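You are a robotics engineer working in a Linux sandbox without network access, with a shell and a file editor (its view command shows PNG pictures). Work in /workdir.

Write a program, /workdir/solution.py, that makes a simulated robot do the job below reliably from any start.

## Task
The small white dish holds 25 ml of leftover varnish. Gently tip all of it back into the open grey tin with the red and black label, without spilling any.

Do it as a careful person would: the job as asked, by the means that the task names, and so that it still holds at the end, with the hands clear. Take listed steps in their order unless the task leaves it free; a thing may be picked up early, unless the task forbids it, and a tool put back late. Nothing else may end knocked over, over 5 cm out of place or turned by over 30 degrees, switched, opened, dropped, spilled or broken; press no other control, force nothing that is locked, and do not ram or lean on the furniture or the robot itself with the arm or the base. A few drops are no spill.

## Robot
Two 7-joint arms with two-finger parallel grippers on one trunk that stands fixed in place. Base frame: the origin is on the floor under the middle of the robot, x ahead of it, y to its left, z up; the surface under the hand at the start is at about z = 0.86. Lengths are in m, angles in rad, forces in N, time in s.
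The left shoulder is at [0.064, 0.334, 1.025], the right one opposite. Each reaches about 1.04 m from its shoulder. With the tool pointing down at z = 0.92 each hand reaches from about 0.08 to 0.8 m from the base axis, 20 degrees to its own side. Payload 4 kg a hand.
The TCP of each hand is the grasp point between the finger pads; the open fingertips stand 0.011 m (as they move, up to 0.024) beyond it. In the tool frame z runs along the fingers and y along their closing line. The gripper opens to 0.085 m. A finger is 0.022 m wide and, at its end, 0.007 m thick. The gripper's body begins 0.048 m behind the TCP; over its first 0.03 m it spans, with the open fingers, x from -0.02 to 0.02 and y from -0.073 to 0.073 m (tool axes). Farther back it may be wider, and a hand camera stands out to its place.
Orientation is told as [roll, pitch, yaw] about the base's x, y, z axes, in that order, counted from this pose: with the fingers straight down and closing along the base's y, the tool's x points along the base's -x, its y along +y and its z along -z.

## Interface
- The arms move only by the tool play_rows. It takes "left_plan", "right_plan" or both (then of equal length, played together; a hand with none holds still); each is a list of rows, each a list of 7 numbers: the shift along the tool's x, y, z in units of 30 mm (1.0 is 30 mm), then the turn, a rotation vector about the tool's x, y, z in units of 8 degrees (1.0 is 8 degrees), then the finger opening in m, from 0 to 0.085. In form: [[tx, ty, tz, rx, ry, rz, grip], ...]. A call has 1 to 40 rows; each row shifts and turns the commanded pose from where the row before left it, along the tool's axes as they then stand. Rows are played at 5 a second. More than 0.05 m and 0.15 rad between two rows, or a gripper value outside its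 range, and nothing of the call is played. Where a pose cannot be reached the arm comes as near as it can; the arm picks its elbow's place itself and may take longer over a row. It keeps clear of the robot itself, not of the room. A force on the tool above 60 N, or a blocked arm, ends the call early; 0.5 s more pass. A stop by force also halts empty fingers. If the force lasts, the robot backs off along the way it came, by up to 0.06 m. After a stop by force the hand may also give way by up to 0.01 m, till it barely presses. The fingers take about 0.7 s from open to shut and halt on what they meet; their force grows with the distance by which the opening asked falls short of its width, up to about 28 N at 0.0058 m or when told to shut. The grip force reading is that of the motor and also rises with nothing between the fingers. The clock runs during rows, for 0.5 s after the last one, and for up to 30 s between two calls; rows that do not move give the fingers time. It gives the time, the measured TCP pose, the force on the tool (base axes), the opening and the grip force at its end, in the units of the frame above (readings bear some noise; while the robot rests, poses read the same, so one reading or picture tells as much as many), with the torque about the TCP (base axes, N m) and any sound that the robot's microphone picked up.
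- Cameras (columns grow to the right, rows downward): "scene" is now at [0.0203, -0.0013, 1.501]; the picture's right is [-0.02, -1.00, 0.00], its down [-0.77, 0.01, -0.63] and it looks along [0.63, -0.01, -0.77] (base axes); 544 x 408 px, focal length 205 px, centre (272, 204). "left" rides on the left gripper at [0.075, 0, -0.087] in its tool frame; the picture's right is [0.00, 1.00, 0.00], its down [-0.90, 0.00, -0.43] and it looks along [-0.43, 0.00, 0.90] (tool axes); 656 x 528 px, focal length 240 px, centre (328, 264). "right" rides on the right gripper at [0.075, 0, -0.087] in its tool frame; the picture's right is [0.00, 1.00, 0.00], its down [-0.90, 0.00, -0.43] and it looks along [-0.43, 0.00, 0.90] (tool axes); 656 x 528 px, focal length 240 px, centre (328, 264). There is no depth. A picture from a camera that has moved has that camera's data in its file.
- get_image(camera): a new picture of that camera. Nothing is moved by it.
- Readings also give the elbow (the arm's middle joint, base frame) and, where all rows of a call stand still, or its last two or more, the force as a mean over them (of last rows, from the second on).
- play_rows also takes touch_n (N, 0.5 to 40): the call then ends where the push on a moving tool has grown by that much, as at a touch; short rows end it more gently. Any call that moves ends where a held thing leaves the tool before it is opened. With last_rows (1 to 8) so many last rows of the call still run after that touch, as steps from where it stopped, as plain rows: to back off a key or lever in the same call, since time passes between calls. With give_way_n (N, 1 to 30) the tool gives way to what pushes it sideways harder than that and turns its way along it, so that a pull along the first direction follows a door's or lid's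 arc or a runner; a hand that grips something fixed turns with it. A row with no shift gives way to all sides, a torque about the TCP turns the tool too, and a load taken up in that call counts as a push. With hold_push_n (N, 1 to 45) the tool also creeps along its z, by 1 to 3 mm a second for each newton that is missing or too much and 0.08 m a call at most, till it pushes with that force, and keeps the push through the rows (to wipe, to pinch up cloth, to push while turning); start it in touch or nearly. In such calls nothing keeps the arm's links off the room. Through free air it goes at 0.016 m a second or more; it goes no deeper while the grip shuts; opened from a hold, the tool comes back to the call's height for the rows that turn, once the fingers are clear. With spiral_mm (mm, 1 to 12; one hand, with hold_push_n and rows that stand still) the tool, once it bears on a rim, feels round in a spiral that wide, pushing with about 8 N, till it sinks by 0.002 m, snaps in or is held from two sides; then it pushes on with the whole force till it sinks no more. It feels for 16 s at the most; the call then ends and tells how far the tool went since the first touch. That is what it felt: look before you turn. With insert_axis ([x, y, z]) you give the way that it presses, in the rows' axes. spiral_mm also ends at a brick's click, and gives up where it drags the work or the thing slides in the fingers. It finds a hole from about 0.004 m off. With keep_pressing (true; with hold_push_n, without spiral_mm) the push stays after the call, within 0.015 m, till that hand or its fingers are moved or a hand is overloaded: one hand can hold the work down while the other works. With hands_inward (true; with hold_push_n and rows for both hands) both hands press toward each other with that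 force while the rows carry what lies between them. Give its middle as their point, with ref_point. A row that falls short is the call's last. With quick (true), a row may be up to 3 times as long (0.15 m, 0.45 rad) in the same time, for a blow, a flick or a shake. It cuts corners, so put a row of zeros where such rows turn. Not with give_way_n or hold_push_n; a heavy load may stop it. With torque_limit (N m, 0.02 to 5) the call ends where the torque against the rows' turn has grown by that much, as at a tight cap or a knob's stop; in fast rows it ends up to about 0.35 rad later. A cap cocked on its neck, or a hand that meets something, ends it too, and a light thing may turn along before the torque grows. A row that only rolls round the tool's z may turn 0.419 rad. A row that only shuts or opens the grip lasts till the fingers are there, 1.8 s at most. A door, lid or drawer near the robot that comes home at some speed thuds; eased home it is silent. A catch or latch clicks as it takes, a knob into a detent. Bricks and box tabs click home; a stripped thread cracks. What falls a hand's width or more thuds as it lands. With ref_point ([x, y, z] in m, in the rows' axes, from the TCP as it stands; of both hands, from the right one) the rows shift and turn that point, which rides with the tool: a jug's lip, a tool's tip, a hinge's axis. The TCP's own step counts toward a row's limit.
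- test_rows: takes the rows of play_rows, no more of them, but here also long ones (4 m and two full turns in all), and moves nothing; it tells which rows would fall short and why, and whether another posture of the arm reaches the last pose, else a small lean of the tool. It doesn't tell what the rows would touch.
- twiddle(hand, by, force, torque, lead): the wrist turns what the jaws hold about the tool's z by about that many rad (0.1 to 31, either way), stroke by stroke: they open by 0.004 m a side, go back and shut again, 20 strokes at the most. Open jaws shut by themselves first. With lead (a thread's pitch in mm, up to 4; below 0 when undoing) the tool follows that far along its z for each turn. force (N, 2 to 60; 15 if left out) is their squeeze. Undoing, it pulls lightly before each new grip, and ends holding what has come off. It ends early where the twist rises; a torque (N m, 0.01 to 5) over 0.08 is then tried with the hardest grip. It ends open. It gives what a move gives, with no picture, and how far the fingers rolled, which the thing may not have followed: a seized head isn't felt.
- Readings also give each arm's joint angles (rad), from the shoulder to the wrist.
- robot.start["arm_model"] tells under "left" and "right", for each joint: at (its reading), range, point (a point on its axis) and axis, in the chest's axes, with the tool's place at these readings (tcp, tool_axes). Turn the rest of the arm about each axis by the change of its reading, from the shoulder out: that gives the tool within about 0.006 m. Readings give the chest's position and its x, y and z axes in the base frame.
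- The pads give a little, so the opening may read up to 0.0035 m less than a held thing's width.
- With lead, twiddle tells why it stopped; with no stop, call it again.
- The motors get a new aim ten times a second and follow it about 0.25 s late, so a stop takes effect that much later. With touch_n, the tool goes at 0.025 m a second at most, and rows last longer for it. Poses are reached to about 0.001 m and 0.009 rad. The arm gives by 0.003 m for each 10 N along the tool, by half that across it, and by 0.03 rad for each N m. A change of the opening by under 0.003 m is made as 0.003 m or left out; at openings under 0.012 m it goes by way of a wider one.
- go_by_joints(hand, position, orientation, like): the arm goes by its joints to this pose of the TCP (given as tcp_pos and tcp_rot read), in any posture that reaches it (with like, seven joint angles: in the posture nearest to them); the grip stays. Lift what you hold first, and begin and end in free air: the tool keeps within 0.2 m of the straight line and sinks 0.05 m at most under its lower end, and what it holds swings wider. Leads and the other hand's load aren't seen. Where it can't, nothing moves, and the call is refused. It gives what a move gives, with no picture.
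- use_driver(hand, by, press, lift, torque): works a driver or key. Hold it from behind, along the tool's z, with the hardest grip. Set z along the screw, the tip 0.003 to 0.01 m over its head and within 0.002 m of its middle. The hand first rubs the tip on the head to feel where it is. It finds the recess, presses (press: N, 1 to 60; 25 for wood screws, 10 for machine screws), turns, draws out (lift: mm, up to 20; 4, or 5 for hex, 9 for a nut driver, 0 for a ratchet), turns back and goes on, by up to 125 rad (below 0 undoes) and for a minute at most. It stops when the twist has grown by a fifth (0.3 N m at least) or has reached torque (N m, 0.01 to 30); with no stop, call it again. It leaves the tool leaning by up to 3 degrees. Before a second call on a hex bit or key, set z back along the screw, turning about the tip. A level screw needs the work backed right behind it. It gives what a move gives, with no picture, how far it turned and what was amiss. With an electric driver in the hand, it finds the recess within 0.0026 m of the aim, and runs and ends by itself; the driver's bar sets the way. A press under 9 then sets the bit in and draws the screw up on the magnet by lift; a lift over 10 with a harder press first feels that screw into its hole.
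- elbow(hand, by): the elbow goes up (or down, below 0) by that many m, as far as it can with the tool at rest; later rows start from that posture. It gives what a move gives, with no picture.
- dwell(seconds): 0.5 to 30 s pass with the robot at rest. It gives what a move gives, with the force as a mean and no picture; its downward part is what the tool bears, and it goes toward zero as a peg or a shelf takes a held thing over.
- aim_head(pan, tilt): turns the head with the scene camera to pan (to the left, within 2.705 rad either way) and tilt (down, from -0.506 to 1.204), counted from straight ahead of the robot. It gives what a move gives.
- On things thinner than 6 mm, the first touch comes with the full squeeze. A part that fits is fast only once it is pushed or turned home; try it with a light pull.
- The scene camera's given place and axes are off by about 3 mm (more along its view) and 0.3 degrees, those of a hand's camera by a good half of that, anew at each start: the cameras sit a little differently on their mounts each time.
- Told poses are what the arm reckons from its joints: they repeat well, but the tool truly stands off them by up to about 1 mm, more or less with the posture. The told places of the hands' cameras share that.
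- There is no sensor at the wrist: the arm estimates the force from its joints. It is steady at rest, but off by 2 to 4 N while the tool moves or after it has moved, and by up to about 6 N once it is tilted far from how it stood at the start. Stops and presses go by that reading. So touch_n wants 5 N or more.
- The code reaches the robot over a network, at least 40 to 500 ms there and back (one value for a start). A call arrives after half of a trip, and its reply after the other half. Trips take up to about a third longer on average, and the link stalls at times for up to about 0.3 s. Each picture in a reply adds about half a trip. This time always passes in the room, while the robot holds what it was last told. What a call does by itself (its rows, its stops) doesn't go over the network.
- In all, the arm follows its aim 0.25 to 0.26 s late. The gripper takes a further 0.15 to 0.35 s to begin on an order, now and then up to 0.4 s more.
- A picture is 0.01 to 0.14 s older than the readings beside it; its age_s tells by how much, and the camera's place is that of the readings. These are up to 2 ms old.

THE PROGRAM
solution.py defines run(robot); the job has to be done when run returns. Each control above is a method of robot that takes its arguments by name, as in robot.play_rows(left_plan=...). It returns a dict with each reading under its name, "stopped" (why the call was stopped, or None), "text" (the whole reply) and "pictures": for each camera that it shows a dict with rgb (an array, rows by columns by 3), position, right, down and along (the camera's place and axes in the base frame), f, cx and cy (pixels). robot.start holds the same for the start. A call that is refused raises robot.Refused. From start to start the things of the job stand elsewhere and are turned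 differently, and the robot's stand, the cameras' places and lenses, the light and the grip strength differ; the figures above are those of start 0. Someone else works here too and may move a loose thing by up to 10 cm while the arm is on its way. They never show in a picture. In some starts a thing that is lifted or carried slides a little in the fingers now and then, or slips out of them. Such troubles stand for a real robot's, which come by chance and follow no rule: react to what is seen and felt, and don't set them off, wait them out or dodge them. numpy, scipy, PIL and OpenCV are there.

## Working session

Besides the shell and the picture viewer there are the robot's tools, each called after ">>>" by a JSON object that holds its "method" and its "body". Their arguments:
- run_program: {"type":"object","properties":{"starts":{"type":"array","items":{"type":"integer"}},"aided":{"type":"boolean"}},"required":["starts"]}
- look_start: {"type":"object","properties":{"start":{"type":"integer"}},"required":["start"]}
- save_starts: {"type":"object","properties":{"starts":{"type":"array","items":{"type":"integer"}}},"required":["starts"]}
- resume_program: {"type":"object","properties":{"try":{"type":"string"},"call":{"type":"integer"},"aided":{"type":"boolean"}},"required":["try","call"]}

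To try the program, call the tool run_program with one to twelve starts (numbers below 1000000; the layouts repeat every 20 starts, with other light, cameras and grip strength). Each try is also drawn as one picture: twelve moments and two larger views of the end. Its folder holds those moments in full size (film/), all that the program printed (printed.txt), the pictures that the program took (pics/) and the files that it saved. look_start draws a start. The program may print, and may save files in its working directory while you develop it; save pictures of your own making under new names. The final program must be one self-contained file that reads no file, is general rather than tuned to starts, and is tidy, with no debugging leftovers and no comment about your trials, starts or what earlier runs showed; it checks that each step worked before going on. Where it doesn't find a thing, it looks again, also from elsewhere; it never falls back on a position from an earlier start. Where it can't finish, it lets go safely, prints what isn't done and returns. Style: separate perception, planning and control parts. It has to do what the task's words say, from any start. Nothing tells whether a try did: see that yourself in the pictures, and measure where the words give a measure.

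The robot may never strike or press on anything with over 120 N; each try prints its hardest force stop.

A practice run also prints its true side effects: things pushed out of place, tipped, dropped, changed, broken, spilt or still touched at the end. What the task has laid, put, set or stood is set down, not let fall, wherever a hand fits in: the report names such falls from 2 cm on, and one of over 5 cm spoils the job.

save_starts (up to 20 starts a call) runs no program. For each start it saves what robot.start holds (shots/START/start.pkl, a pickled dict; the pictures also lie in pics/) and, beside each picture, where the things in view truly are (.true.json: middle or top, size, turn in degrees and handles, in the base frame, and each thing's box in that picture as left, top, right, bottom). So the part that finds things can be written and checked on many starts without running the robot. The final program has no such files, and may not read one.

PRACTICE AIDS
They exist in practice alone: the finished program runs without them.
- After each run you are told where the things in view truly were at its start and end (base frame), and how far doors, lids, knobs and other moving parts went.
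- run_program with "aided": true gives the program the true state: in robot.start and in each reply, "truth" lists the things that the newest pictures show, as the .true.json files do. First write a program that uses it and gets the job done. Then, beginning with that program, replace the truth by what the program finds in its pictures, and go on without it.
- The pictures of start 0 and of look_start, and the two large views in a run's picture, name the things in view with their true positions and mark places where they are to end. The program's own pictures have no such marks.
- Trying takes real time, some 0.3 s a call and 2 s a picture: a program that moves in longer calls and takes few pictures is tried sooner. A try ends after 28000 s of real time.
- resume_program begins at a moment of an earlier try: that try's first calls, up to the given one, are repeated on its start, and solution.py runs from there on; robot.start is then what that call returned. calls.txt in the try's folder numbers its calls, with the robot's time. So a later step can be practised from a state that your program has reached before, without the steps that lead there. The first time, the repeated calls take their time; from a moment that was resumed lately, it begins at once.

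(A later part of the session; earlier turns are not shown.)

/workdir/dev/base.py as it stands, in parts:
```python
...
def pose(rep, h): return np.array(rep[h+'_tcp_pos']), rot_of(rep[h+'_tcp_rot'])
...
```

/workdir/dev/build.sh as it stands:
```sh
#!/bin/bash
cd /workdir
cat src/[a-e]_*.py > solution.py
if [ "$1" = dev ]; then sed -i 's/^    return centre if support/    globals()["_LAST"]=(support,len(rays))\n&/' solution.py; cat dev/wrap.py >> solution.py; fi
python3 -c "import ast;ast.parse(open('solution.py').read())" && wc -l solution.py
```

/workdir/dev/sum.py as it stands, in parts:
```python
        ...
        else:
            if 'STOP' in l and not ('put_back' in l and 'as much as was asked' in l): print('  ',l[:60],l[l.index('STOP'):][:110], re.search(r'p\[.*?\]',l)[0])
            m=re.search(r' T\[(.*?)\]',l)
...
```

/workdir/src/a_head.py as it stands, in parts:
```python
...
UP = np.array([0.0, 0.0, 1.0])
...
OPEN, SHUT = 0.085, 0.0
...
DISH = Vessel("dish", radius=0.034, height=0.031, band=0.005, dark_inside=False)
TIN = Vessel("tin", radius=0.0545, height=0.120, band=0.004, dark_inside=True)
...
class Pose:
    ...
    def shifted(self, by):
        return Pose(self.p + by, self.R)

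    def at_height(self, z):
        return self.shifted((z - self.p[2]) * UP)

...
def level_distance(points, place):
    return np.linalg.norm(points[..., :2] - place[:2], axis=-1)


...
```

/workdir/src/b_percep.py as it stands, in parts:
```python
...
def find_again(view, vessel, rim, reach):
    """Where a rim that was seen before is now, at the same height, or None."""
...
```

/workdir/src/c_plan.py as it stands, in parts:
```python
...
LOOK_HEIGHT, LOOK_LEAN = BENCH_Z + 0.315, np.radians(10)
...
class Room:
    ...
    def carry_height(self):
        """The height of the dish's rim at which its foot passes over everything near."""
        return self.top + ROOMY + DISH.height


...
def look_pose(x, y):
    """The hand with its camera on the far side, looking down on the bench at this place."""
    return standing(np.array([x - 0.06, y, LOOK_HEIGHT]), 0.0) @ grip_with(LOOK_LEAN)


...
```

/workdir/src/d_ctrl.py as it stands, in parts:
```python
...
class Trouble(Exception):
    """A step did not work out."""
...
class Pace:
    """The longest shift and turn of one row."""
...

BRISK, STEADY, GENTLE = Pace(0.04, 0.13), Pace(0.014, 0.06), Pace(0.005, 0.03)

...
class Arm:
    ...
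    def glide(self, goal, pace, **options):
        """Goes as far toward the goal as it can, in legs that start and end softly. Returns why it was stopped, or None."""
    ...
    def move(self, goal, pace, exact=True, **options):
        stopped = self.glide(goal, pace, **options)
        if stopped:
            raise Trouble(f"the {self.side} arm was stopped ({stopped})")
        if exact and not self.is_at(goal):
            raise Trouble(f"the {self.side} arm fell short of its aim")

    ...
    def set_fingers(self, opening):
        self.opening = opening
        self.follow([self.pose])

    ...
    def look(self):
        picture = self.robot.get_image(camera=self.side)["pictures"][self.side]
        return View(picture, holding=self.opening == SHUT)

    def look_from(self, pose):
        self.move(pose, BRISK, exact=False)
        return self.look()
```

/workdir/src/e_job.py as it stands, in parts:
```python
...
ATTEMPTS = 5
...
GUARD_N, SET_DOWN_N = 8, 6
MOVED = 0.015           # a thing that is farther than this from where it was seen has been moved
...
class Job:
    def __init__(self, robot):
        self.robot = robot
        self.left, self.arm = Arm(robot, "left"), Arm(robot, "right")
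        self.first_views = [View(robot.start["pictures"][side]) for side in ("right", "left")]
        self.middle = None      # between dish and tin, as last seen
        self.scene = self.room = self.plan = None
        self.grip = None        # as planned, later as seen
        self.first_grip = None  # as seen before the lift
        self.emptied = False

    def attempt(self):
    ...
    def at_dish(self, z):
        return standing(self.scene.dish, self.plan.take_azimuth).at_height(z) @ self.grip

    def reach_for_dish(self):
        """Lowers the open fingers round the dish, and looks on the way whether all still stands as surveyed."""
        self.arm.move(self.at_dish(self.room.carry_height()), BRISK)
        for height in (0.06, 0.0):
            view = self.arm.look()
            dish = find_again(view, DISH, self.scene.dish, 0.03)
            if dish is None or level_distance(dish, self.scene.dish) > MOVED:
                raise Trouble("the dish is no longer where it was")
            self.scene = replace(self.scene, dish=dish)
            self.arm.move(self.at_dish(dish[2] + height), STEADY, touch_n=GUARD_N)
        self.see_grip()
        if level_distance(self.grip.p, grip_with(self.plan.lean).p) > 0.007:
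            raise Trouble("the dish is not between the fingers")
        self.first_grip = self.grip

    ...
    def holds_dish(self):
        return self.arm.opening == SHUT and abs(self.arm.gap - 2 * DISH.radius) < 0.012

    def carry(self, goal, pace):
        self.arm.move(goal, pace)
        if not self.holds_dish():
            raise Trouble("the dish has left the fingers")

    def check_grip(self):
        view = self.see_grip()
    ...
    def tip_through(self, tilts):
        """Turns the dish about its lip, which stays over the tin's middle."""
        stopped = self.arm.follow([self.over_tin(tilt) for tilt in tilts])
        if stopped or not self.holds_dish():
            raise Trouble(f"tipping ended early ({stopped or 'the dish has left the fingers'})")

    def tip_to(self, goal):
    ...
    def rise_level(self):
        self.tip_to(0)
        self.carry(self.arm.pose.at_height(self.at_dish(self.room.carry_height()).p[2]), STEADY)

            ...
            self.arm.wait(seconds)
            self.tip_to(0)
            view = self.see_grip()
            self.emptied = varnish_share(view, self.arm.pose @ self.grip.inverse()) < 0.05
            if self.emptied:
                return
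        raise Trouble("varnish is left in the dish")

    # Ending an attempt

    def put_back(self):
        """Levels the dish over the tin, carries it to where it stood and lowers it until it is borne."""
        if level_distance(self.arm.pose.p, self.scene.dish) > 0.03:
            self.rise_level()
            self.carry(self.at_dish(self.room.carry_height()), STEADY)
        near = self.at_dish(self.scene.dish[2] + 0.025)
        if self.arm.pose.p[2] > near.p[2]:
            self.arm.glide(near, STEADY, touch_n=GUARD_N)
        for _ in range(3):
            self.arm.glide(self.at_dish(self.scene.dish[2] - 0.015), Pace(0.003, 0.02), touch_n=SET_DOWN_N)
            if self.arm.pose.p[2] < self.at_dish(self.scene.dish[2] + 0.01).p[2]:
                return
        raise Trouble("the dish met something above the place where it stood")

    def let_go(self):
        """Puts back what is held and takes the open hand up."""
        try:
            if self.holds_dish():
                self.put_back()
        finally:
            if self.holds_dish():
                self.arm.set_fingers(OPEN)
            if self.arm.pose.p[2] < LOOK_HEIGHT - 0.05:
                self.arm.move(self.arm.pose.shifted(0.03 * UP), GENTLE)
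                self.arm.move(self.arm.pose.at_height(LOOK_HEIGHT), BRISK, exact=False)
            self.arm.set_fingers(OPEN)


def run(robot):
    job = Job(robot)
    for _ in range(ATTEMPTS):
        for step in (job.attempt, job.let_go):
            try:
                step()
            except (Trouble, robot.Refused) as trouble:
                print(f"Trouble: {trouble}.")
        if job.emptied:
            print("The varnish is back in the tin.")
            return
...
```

```bash
cd /workdir && python3 dev/sum.py 021; cut -c1-210 runs/021_start0/log.txt | sed -n 20,75p
```

```text
== runs/021_start0
   PLAN [ 30. -90. -71.] dish [ 500.1 -109.6  898.1] tin [ 357.7 -170.3  988.5] top 1.024 clear [25. 25.]
   PLAN [ 24.   0. -41.] dish [ 501.3 -111.5  898.1] tin [ 357.4 -170.2  988.5] top 1.024 clear [22. 25.]
   TIN True [-0.3 -0.5  0. ] support 0.98 rays 58
   grips [-0.3 0.2 0.7] 0.84 [ 0.1 -0.2 -0.2] 0.64 [ -0.7 0.6 -14.3] 1.00 [-0.2 0.2 0.4] 0.97 [-0.4 0.4 -0.6] 0.96 [-0.4 0.7 -0.7] 0.99 [-0.4 0. 0.3] 0.98 [-1.4 0.7 -0.2] 0.00
   test_rows 6 tilts ['0', '0', '9', '0', '1', '1', '10', '3'] mingap 65.6
== runs/021_start1
   PLAN [ 42. -10. -44.] dish [544.6 -17.3 893.6] tin [ 358.6 -120.5  984.6] top 1.02 clear [25. 25.]
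   TIN True [ 0.3 -1.5  0. ] support 1.00 rays 50
   grips [1.2 0.1 0.4] 0.99 [ 1.2 -0.1 -0.5] 0.99 [ 1.1 -0.2 -0.6] 1.00 [ 1.1 0.7 -0.5] 1.00 [ 1. 0.6 -0.7] 0.00
   test_rows 1 tilts ['0', '0', '0', '10', '0'] mingap 67.1
== runs/021_start4
   PLAN [ 30. -70. -68.] dish [561.1 -19.4 893.4] tin [ 405.6 -120.6  984.7] top 1.02 clear [25. 25.]
   TIN True [0.9 0.3 0. ] support 1.00 rays 55
   grips [ 0.2 -0.6 0.6] 0.92 [ 0.2 -0. -0.5] 0.84 [-0.1 -0.1 0.3] 0.98 [ 0.4 -0.1 0.5] 1.00 [0.4 0.1 0.5] 0.00
   test_rows 9 tilts ['0', '0', '0', '10', '0'] mingap 66.2
== runs/021_start5
   PLAN [ 24. -40. -44.] dish [489.8 -12.2 893. ] tin [ 355.7 -120.2  983.9] top 1.02 clear [25. 25.]
   TIN True [ 1.3 -0.1  0. ] support 1.00 rays 59
   grips [ 0. -0.4 0.1] 0.77 [ 0.7 0.2 -0.5] 0.99 [ 0.4 0.2 -0.1] 0.88 [0.6 0.5 0.6] 0.99 [0.6 0.5 0.1] 0.00
   test_rows 1 tilts ['0', '0', '0', '10', '0'] mingap 66.5
== runs/021_start6
   PLAN [ 24. -40. -44.] dish [484.9 -13.5 893.6] tin [ 358.2 -122.5  984.3] top 1.02 clear [25. 23.]
   TIN True [-1.   1.5  0. ] support 1.00 rays 57
   grips [ 0.3 -0.4 0.6] 0.96 [ 0.6 -0.4 0.3] 1.00 [ 0.3 -0.4 0.6] 0.96 [0.1 0.3 0.9] 0.99 [ 0.3 -0.1 0.8] 0.00
   test_rows 1 tilts ['0', '0', '0', '10', '0'] mingap 67.3
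== runs/021_start17
   PLAN [ 42. -10. -44.] dish [527.5 -21.5 896.8] tin [ 357.7 -120.2  988. ] top 1.024 clear [25. 25.]
   TIN True [-0.  1.  0.] support 1.00 rays 49
   grips [ 0.6 -1.1 1.1] 0.99 [1.2 0.6 0. ] 0.97 [ 0.9 0.9 -0.2] 0.99 [0.1 1. 0.2] 1.00 [0.3 0.9 0.4] 0.00
   test_rows 1 tilts ['0', '0', '0', '10', '0'] mingap 66.2
 19   29.2 play survey>look_from>follow                p[434, -67, 1170] g85.2 F[-0.4, -2.1, 0.4] D[499, -110, 881] y115.0 t0 T[357, -171]
 20   29.2 get_ survey>look_from                       p[434, -67, 1170] g85.2 F[-0.4, -2.1, 0.4] D[499, -110, 881] y115.0 t0 T[357, -171]
 21   29.2 test _choose>choose_plan>reaches            p[434, -67, 1170] g85.2 F[-0.4, -2.1, 0.4] D[499, -110, 881] y115.0 t0 T[357, -171] right hand would fall short: row 3, 4, 5 (row 3: joint 6 at its end (1 
 22   29.2 test _choose>choose_plan>reaches            p[434, -67, 1170] g85.2 F[-0.4, -2.1, 0.4] D[499, -110, 881] y115.0 t0 T[357, -171] right hand would fall short: row 3, 4, 5 (row 3: joint 6 at its end (1 
 23   29.2 test _choose>choose_plan>reaches            p[434, -67, 1170] g85.2 F[-0.4, -2.1, 0.4] D[499, -110, 881] y115.0 t0 T[357, -171] right hand would fall short: row 3, 5 (row 3: joint 6 at its end (1 is 
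 24   29.2 test _choose>choose_plan>reaches            p[434, -67, 1170] g85.2 F[-0.4, -2.1, 0.4] D[499, -110, 881] y115.0 t0 T[357, -171] right hand would fall short: row 3, 5 (row 3: joint 6 at its end (1 is 
 25   29.2 test _choose>choose_plan>reaches            p[434, -67, 1170] g85.2 F[-0.4, -2.1, 0.4] D[499, -110, 881] y115.0 t0 T[357, -171] every row is in reach
PLAN [ 30. -90. -71.] dish [ 500.1 -109.6  898.1] tin [ 357.7 -170.3  988.5] top 1.024 clear [25. 25.]
 26   41.4 play reach_for_dish>follow                  p[501, -112, 1076] g85.2 F[0.3, -0.5, -0.1] D[499, -110, 881] y115.0 t0 T[357, -171]
 27   41.4 get_ reach_for_dish                         p[501, -112, 1076] g85.2 F[0.3, -0.5, -0.1] D[499, -110, 881] y115.0 t0 T[357, -171]
 28   47.5 play reach_for_dish>follow                  p[499, -112, 953] g85.2 F[0.9, -0.6, 0.5] D[499, -110, 881] y115.0 t0 T[357, -171]
 29   47.5 get_ reach_for_dish                         p[499, -112, 953] g85.2 F[0.9, -0.6, 0.5] D[499, -110, 881] y115.0 t0 T[357, -171]
 30   51.0 play reach_for_dish>follow                  p[499, -112, 894] g85.2 F[0.6, -0.7, 0.0] D[499, -110, 881] y115.0 t0 rel[-7.7, -0.3, 10.0] T[357, -171]
 31   51.0 get_ reach_for_dish>_see>see_grip           p[499, -112, 894] g85.2 F[0.6, -0.7, 0.0] D[499, -110, 881] y115.0 t0 rel[-7.7, -0.3, 10.0] T[357, -171]
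GRIP [-0.3  0.2  0.7] share 0.84
 32   52.9 play lift_dish>set_fingers>follow           p[499, -112, 894] g66.0 F[0.4, -0.2, 0.2] D[498, -110, 881] y115.0 t0 rel[-7.7, 0.8, 10.2] T[357, -171]
 33   55.1 play lift_dish>follow                       p[499, -112, 914] g66.0 F[0.8, 0.6, -0.9] D[499, -110, 901] y115.0 t0 rel[-7.5, -0.2, 10.1] T[357, -171]
 34   55.1 get_ check_grip>_see>see_grip               p[499, -112, 914] g66.0 F[0.8, 0.6, -0.9] D[499, -110, 901] y115.0 t0 rel[-7.5, -0.2, 10.1] T[357, -171]
GRIP [ 0.1 -0.2 -0.2] share 0.64
 35   60.0 play lift_dish>follow                       p[499, -111, 1077] g65.6 F[0.5, -1.0, -1.2] D[500, -110, 1053] y116.0 t9 rel[-13.0, -0.9, 19.8] T[357, -171]
 36   60.0 get_ check_grip>_see>see_grip               p[499, -111, 1077] g65.6 F[0.5, -1.0, -1.2] D[500, -110, 1053] y116.0 t9 rel[-13.0, -0.9, 19.8] T[357, -171]
GRIP [ -0.7   0.6 -14.3] share 1.00
 37   67.0 play let_go>put_back>follow                 p[498, -112, 932] g65.6 F[0.4, -0.6, -0.2] D[500, -111, 909] y116.0 t9 rel[-12.7, -1.6, 19.8] T[357, -171]
 38   70.7 play let_go>put_back>follow                 p[498, -112, 909] g65.6 F[-0.1, -1.1, 0.4] D[500, -111, 885] y116.0 t9 rel[-13.2, -1.6, 19.9] T[357, -171] STOP stopped in row 15 (right hand): the force o
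 39   71.9 play let_go>set_fingers>follow              p[498, -112, 909] g85.2 F[-0.2, -0.7, 0.0] D[500, -112, 881] y118.0 t0 rel[-14.3, -1.6, 23.9] T[357, -171]
 40   74.8 play let_go>follow                          p[497, -112, 939] g85.2 F[0.4, -1.1, -0.5] D[500, -112, 881] y118.0 t0 T[357, -171]
 41   78.0 play let_go>follow                          p[498, -113, 1150] g85.2 F[0.8, -1.1, -1.4] D[500, -112, 881] y118.0 t0 T[357, -171]
 42   78.8 play let_go>set_fingers>follow              p[498, -112, 1149] g85.2 F[0.9, -0.9, -1.4] D[500, -112, 881] y118.0 t0 T[357, -171]
 43   83.6 play survey>look_from>follow                p[299, -215, 1169] g85.2 F[1.8, -0.7, -1.2] D[500, -112, 881] y118.0 t0 T[357, -171]
 44   83.6 get_ survey>look_from                       p[299, -215, 1169] g85.2 F[1.8, -0.7, -1.2] D[500, -112, 881] y118.0 t0 T[357, -171]
 45   85.2 play survey>look_from>follow                p[300, -139, 1170] g85.2 F[1.3, -1.0, -0.6] D[500, -112, 881] y118.0 t0 T[357, -171]
 46   85.2 get_ survey>look_from                       p[300, -139, 1170] g85.2 F[1.3, -1.0, -0.6] D[500, -112, 881] y118.0 t0 T[357, -171]
 47   86.8 play survey>look_from>follow                p[299, -66, 1170] g85.2 F[1.4, -0.6, 0.0] D[500, -112, 881] y118.0 t0 T[357, -171]
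 48   86.8 get_ survey>look_from                       p[299, -66, 1170] g85.2 F[1.4, -0.6, 0.0] D[500, -112, 881] y118.0 t0 T[357, -171]
 49   88.5 play survey>look_from>follow                p[371, -66, 1170] g85.2 F[0.3, -1.4, 1.0] D[500, -112, 881] y118.0 t0 T[357, -171]
 50   88.5 get_ survey>look_from                       p[371, -66, 1170] g85.2 F[0.3, -1.4, 1.0] D[500, -112, 881] y118.0 t0 T[357, -171]
 51   90.1 play survey>look_from>follow                p[369, -140, 1171] g85.2 F[0.2, -1.2, -0.4] D[500, -112, 881] y118.0 t0 T[357, -171]
 52   90.1 get_ survey>look_from                       p[369, -140, 1171] g85.2 F[0.2, -1.2, -0.4] D[500, -112, 881] y118.0 t0 T[357, -171]
 53   91.7 play survey>look_from>follow                p[370, -214, 1170] g85.2 F[1.0, -0.2, -0.8] D[500, -112, 881] y118.0 t0 T[357, -171]
 54   91.7 get_ survey>look_from                       p[370, -214, 1170] g85.2 F[1.0, -0.2, -0.8] D[500, -112, 881] y118.0 t0 T[357, -171]
 55   93.3 play survey>look_from>follow                p[440, -216, 1170] g85.2 F[0.1, -0.9, -1.2] D[500, -112, 881] y118.0 t0 T[357, -171]
 56   93.3 get_ survey>look_from                       p[440, -216, 1170] g85.2 F[0.1, -0.9, -1.2] D[500, -112, 881] y118.0 t0 T[357, -171]
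 57   94.9 play survey>look_from>follow                p[440, -139, 1171] g85.2 F[0.3, -0.5, -0.3] D[500, -112, 881] y118.0 t0 T[357, -171]
 58   94.9 get_ survey>look_from                       p[440, -139, 1171] g85.2 F[0.3, -0.5, -0.3] D[500, -112, 881] y118.0 t0 T[357, -171]
 59   96.5 play survey>look_from>follow                p[440, -65, 1170] g85.2 F[0.4, 0.1, -0.9] D[500, -112, 881] y118.0 t0 T[357, -171]
 60   96.5 get_ survey>look_from                       p[440, -65, 1170] g85.2 F[0.4, 0.1, -0.9] D[500, -112, 881] y118.0 t0 T[357, -171]
 61   96.5 test _choose>choose_plan>reaches            p[440, -65, 1170] g85.2 F[0.4, 0.1, -0.9] D[500, -112, 881] y118.0 t0 T[357, -171] every row is in reach
PLAN [ 24.   0. -41.] dish [ 501.3 -111.5  898.1] tin [ 357.4 -170.2  988.5] top 1.024 clear [22. 25.]
 62  104.6 play reach_for_dish>follow                  p[504, -111, 1076] g85.2 F[0.0, -0.7, -0.8] D[500, -112, 881] y118.0 t0 T[357, -171]
 63  104.6 get_ reach_for_dish                         p[504, -111, 1076] g85.2 F[0.0, -0.7, -0.8] D[500, -112, 881] y118.0 t0 T[357, -171]
 64  110.8 play reach_for_dish>follow                  p[502, -112, 953] g85.2 F[1.3, -1.2, -0.4] D[500, -112, 881] y118.0 t0 T[357, -171]
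 65  110.8 get_ reach_for_dish                         p[502, -112, 953] g85.2 F[1.3, -1.2, -0.4] D[500, -112, 881] y118.0 t0 T[357, -171]
 66  114.2 play reach_for_dish>follow                  p[502, -112, 894] g85.2 F[0.9, -0.1, -1.6] D[500, -112, 881] y118.0 t0 rel[-7.4, 0.1, 10.5] T[357, -171]
 67  114.2 get_ reach_for_dish>_see>see_grip           p[502, -112, 894] g85.2 F[0.9, -0.1, -1.6] D[500, -112, 881] y118.0 t0 rel[-7.4, 0.1, 10.5] T[357, -171]
GRIP [-0.2  0.2  0.4] share 0.97
 68  116.2 play lift_dish>set_fingers>follow           p[502, -112, 894] g67.6 F[0.7, -0.1, 1.1] D[501, -111, 881] y118.0 t0 rel[-6.7, -0.8, 11.1] T[357, -171]
```

View /workdir/runs/021_start0/film.png

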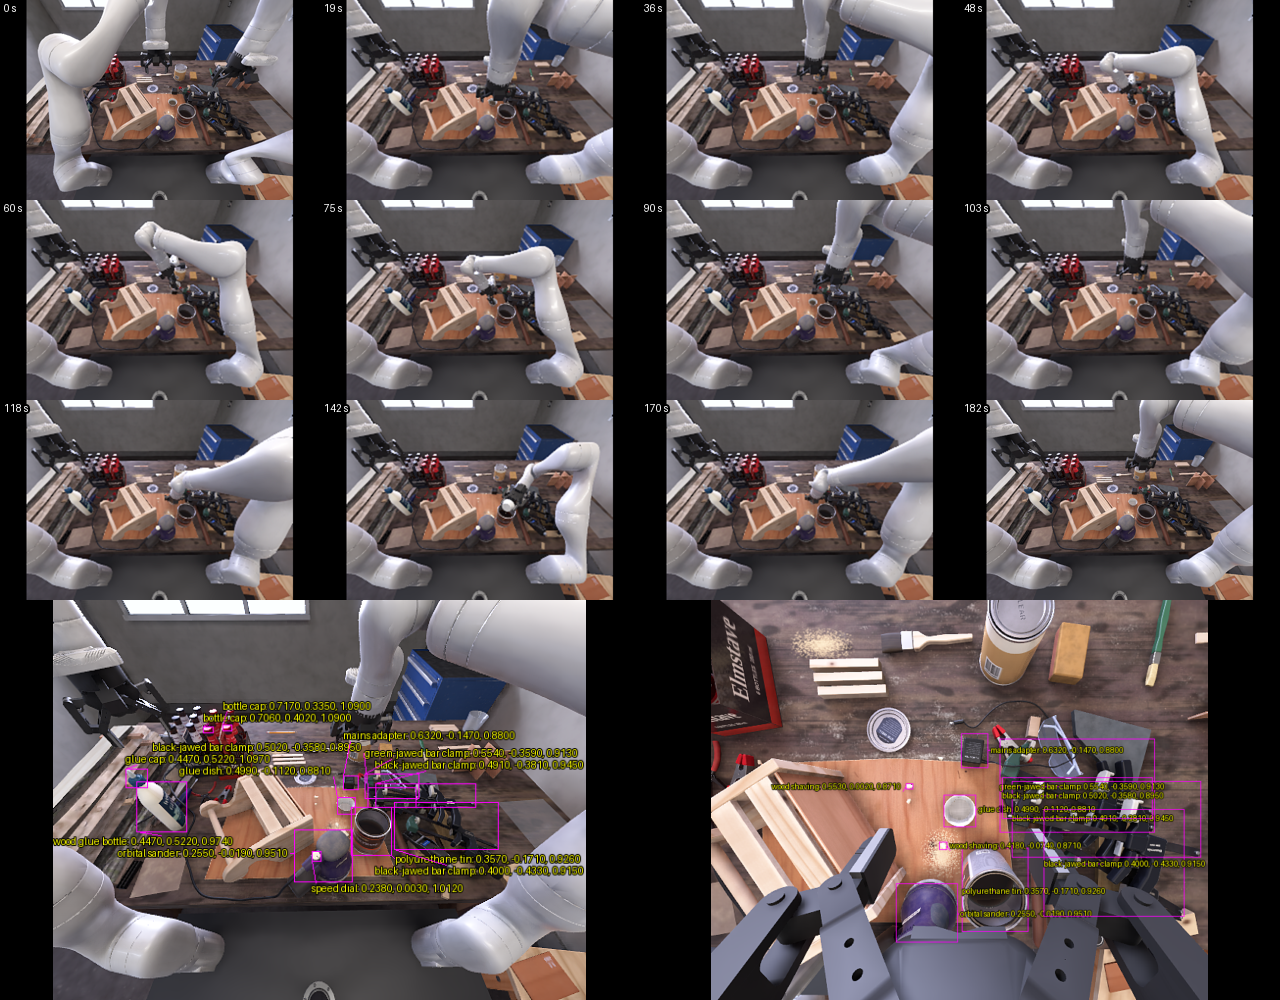

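```bash
cd /workdir && python3 - <<'EOF'
import re
s=open('src/e_job.py').read()
a=s.index('    # Ending an attempt')
s=s[:a]+'''    # Ending an attempt

    def carry_back(self):
        if level_distance(self.arm.pose.p, self.scene.dish) > 0.03:
            self.rise_level()
            self.carry(self.at_dish(self.room.carry_height()), STEADY)

    def set_down(self):
        """Lowers the dish until it is borne, and only then opens the fingers."""
        standing_z = self.at_dish(self.scene.dish[2]).p[2]
        if self.arm.pose.p[2] > standing_z + 0.03:
            self.arm.glide(self.arm.pose.at_height(standing_z + 0.025), STEADY, touch_n=GUARD_N)
        for _ in range(3):
            self.arm.glide(self.arm.pose.at_height(standing_z - 0.015), CREEPING, touch_n=SET_DOWN_N)
            if self.arm.pose.p[2] < standing_z + 0.012:
                break
        self.arm.set_fingers(OPEN)

    def withdraw(self):
        if self.arm.pose.p[2] < LOOK_HEIGHT - 0.05:
            self.arm.move(self.arm.pose.shifted(0.03 * UP), GENTLE)
            self.arm.move(self.arm.pose.at_height(LOOK_HEIGHT), BRISK, exact=False)
        if self.arm.opening != OPEN:
            self.arm.set_fingers(OPEN)

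    def let_go(self):
        """Puts back what is held and takes the open hand up."""
        try:
            if self.holds_dish():
                self.carry_back()
        finally:
            if self.holds_dish():
                self.set_down()
            self.withdraw()

    def dish_stands(self):
        place = self.scene.dish
        if find_again(self.arm.look(), DISH, place, 0.03) is not None:
            return True
        return find_again(self.arm.look_from(look_pose(*place[:2])), DISH, place, 0.03) is not None

    def left_undone(self):
        if not self.emptied:
            return "the varnish was not seen to go back into the tin"
        if self.dropped:
            return "the dish left the fingers on the way, so varnish may be spilt"
        if not self.dish_stands():
            return "the dish is emptied, but was not seen to stand in its place again"
        return None


def run(robot):
    job = Job(robot)
    for _ in range(ATTEMPTS):
        for step in (job.attempt, job.let_go):
            try:
                step()
            except (Trouble, robot.Refused) as trouble:
                print(f"Trouble: {trouble}.")
        if job.emptied:
            break
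    undone = job.left_undone()
    print(f"Not done: {undone}." if undone else "Done: the varnish is in the tin and the dish stands in its place.")
'''
s=s.replace("        self.emptied = False\n","        self.emptied = self.dropped = False\n")
s=s.replace('''        if not self.holds_dish():
            raise Trouble("the dish has left the fingers")

    def check_grip''','''        self.check_hold()

    def check_grip''')
s=s.replace('''    def carry(self, goal, pace):''','''    def check_hold(self):
        if not self.holds_dish():
            self.dropped = True
            raise Trouble("the dish has left the fingers")

    def carry(self, goal, pace):''')
s=s.replace('''        if stopped or not self.holds_dish():
            raise Trouble(f"tipping ended early ({stopped or 'the dish has left the fingers'})")
''','''        self.check_hold()
        if stopped:
            raise Trouble(f"tipping was stopped ({stopped})")
''')
s=s.replace('''            self.scene = replace(self.scene, dish=dish)
''','''            tin = find_again(view, TIN, self.scene.tin, 0.12)
            if tin is not None and level_distance(tin, self.scene.tin) > MOVED:
                raise Trouble("the tin is no longer where it was")
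            self.scene = replace(self.scene, dish=dish)
''')
open('src/e_job.py','w').write(s)
s=open('src/d_ctrl.py').read()
s=s.replace("BRISK, STEADY, GENTLE = Pace(0.04, 0.13), Pace(0.014, 0.06), Pace(0.005, 0.03)","BRISK, STEADY, GENTLE, CREEPING = Pace(0.04, 0.13), Pace(0.014, 0.06), Pace(0.005, 0.03), Pace(0.003, 0.02)")
open('src/d_ctrl.py','w').write(s)
s=open('dev/sum.py').read()
s=s.replace("'put_back' in l","'set_down' in l")
open('dev/sum.py','w').write(s)
EOF
dev/build.sh dev
```

```text
896 solution.py
```

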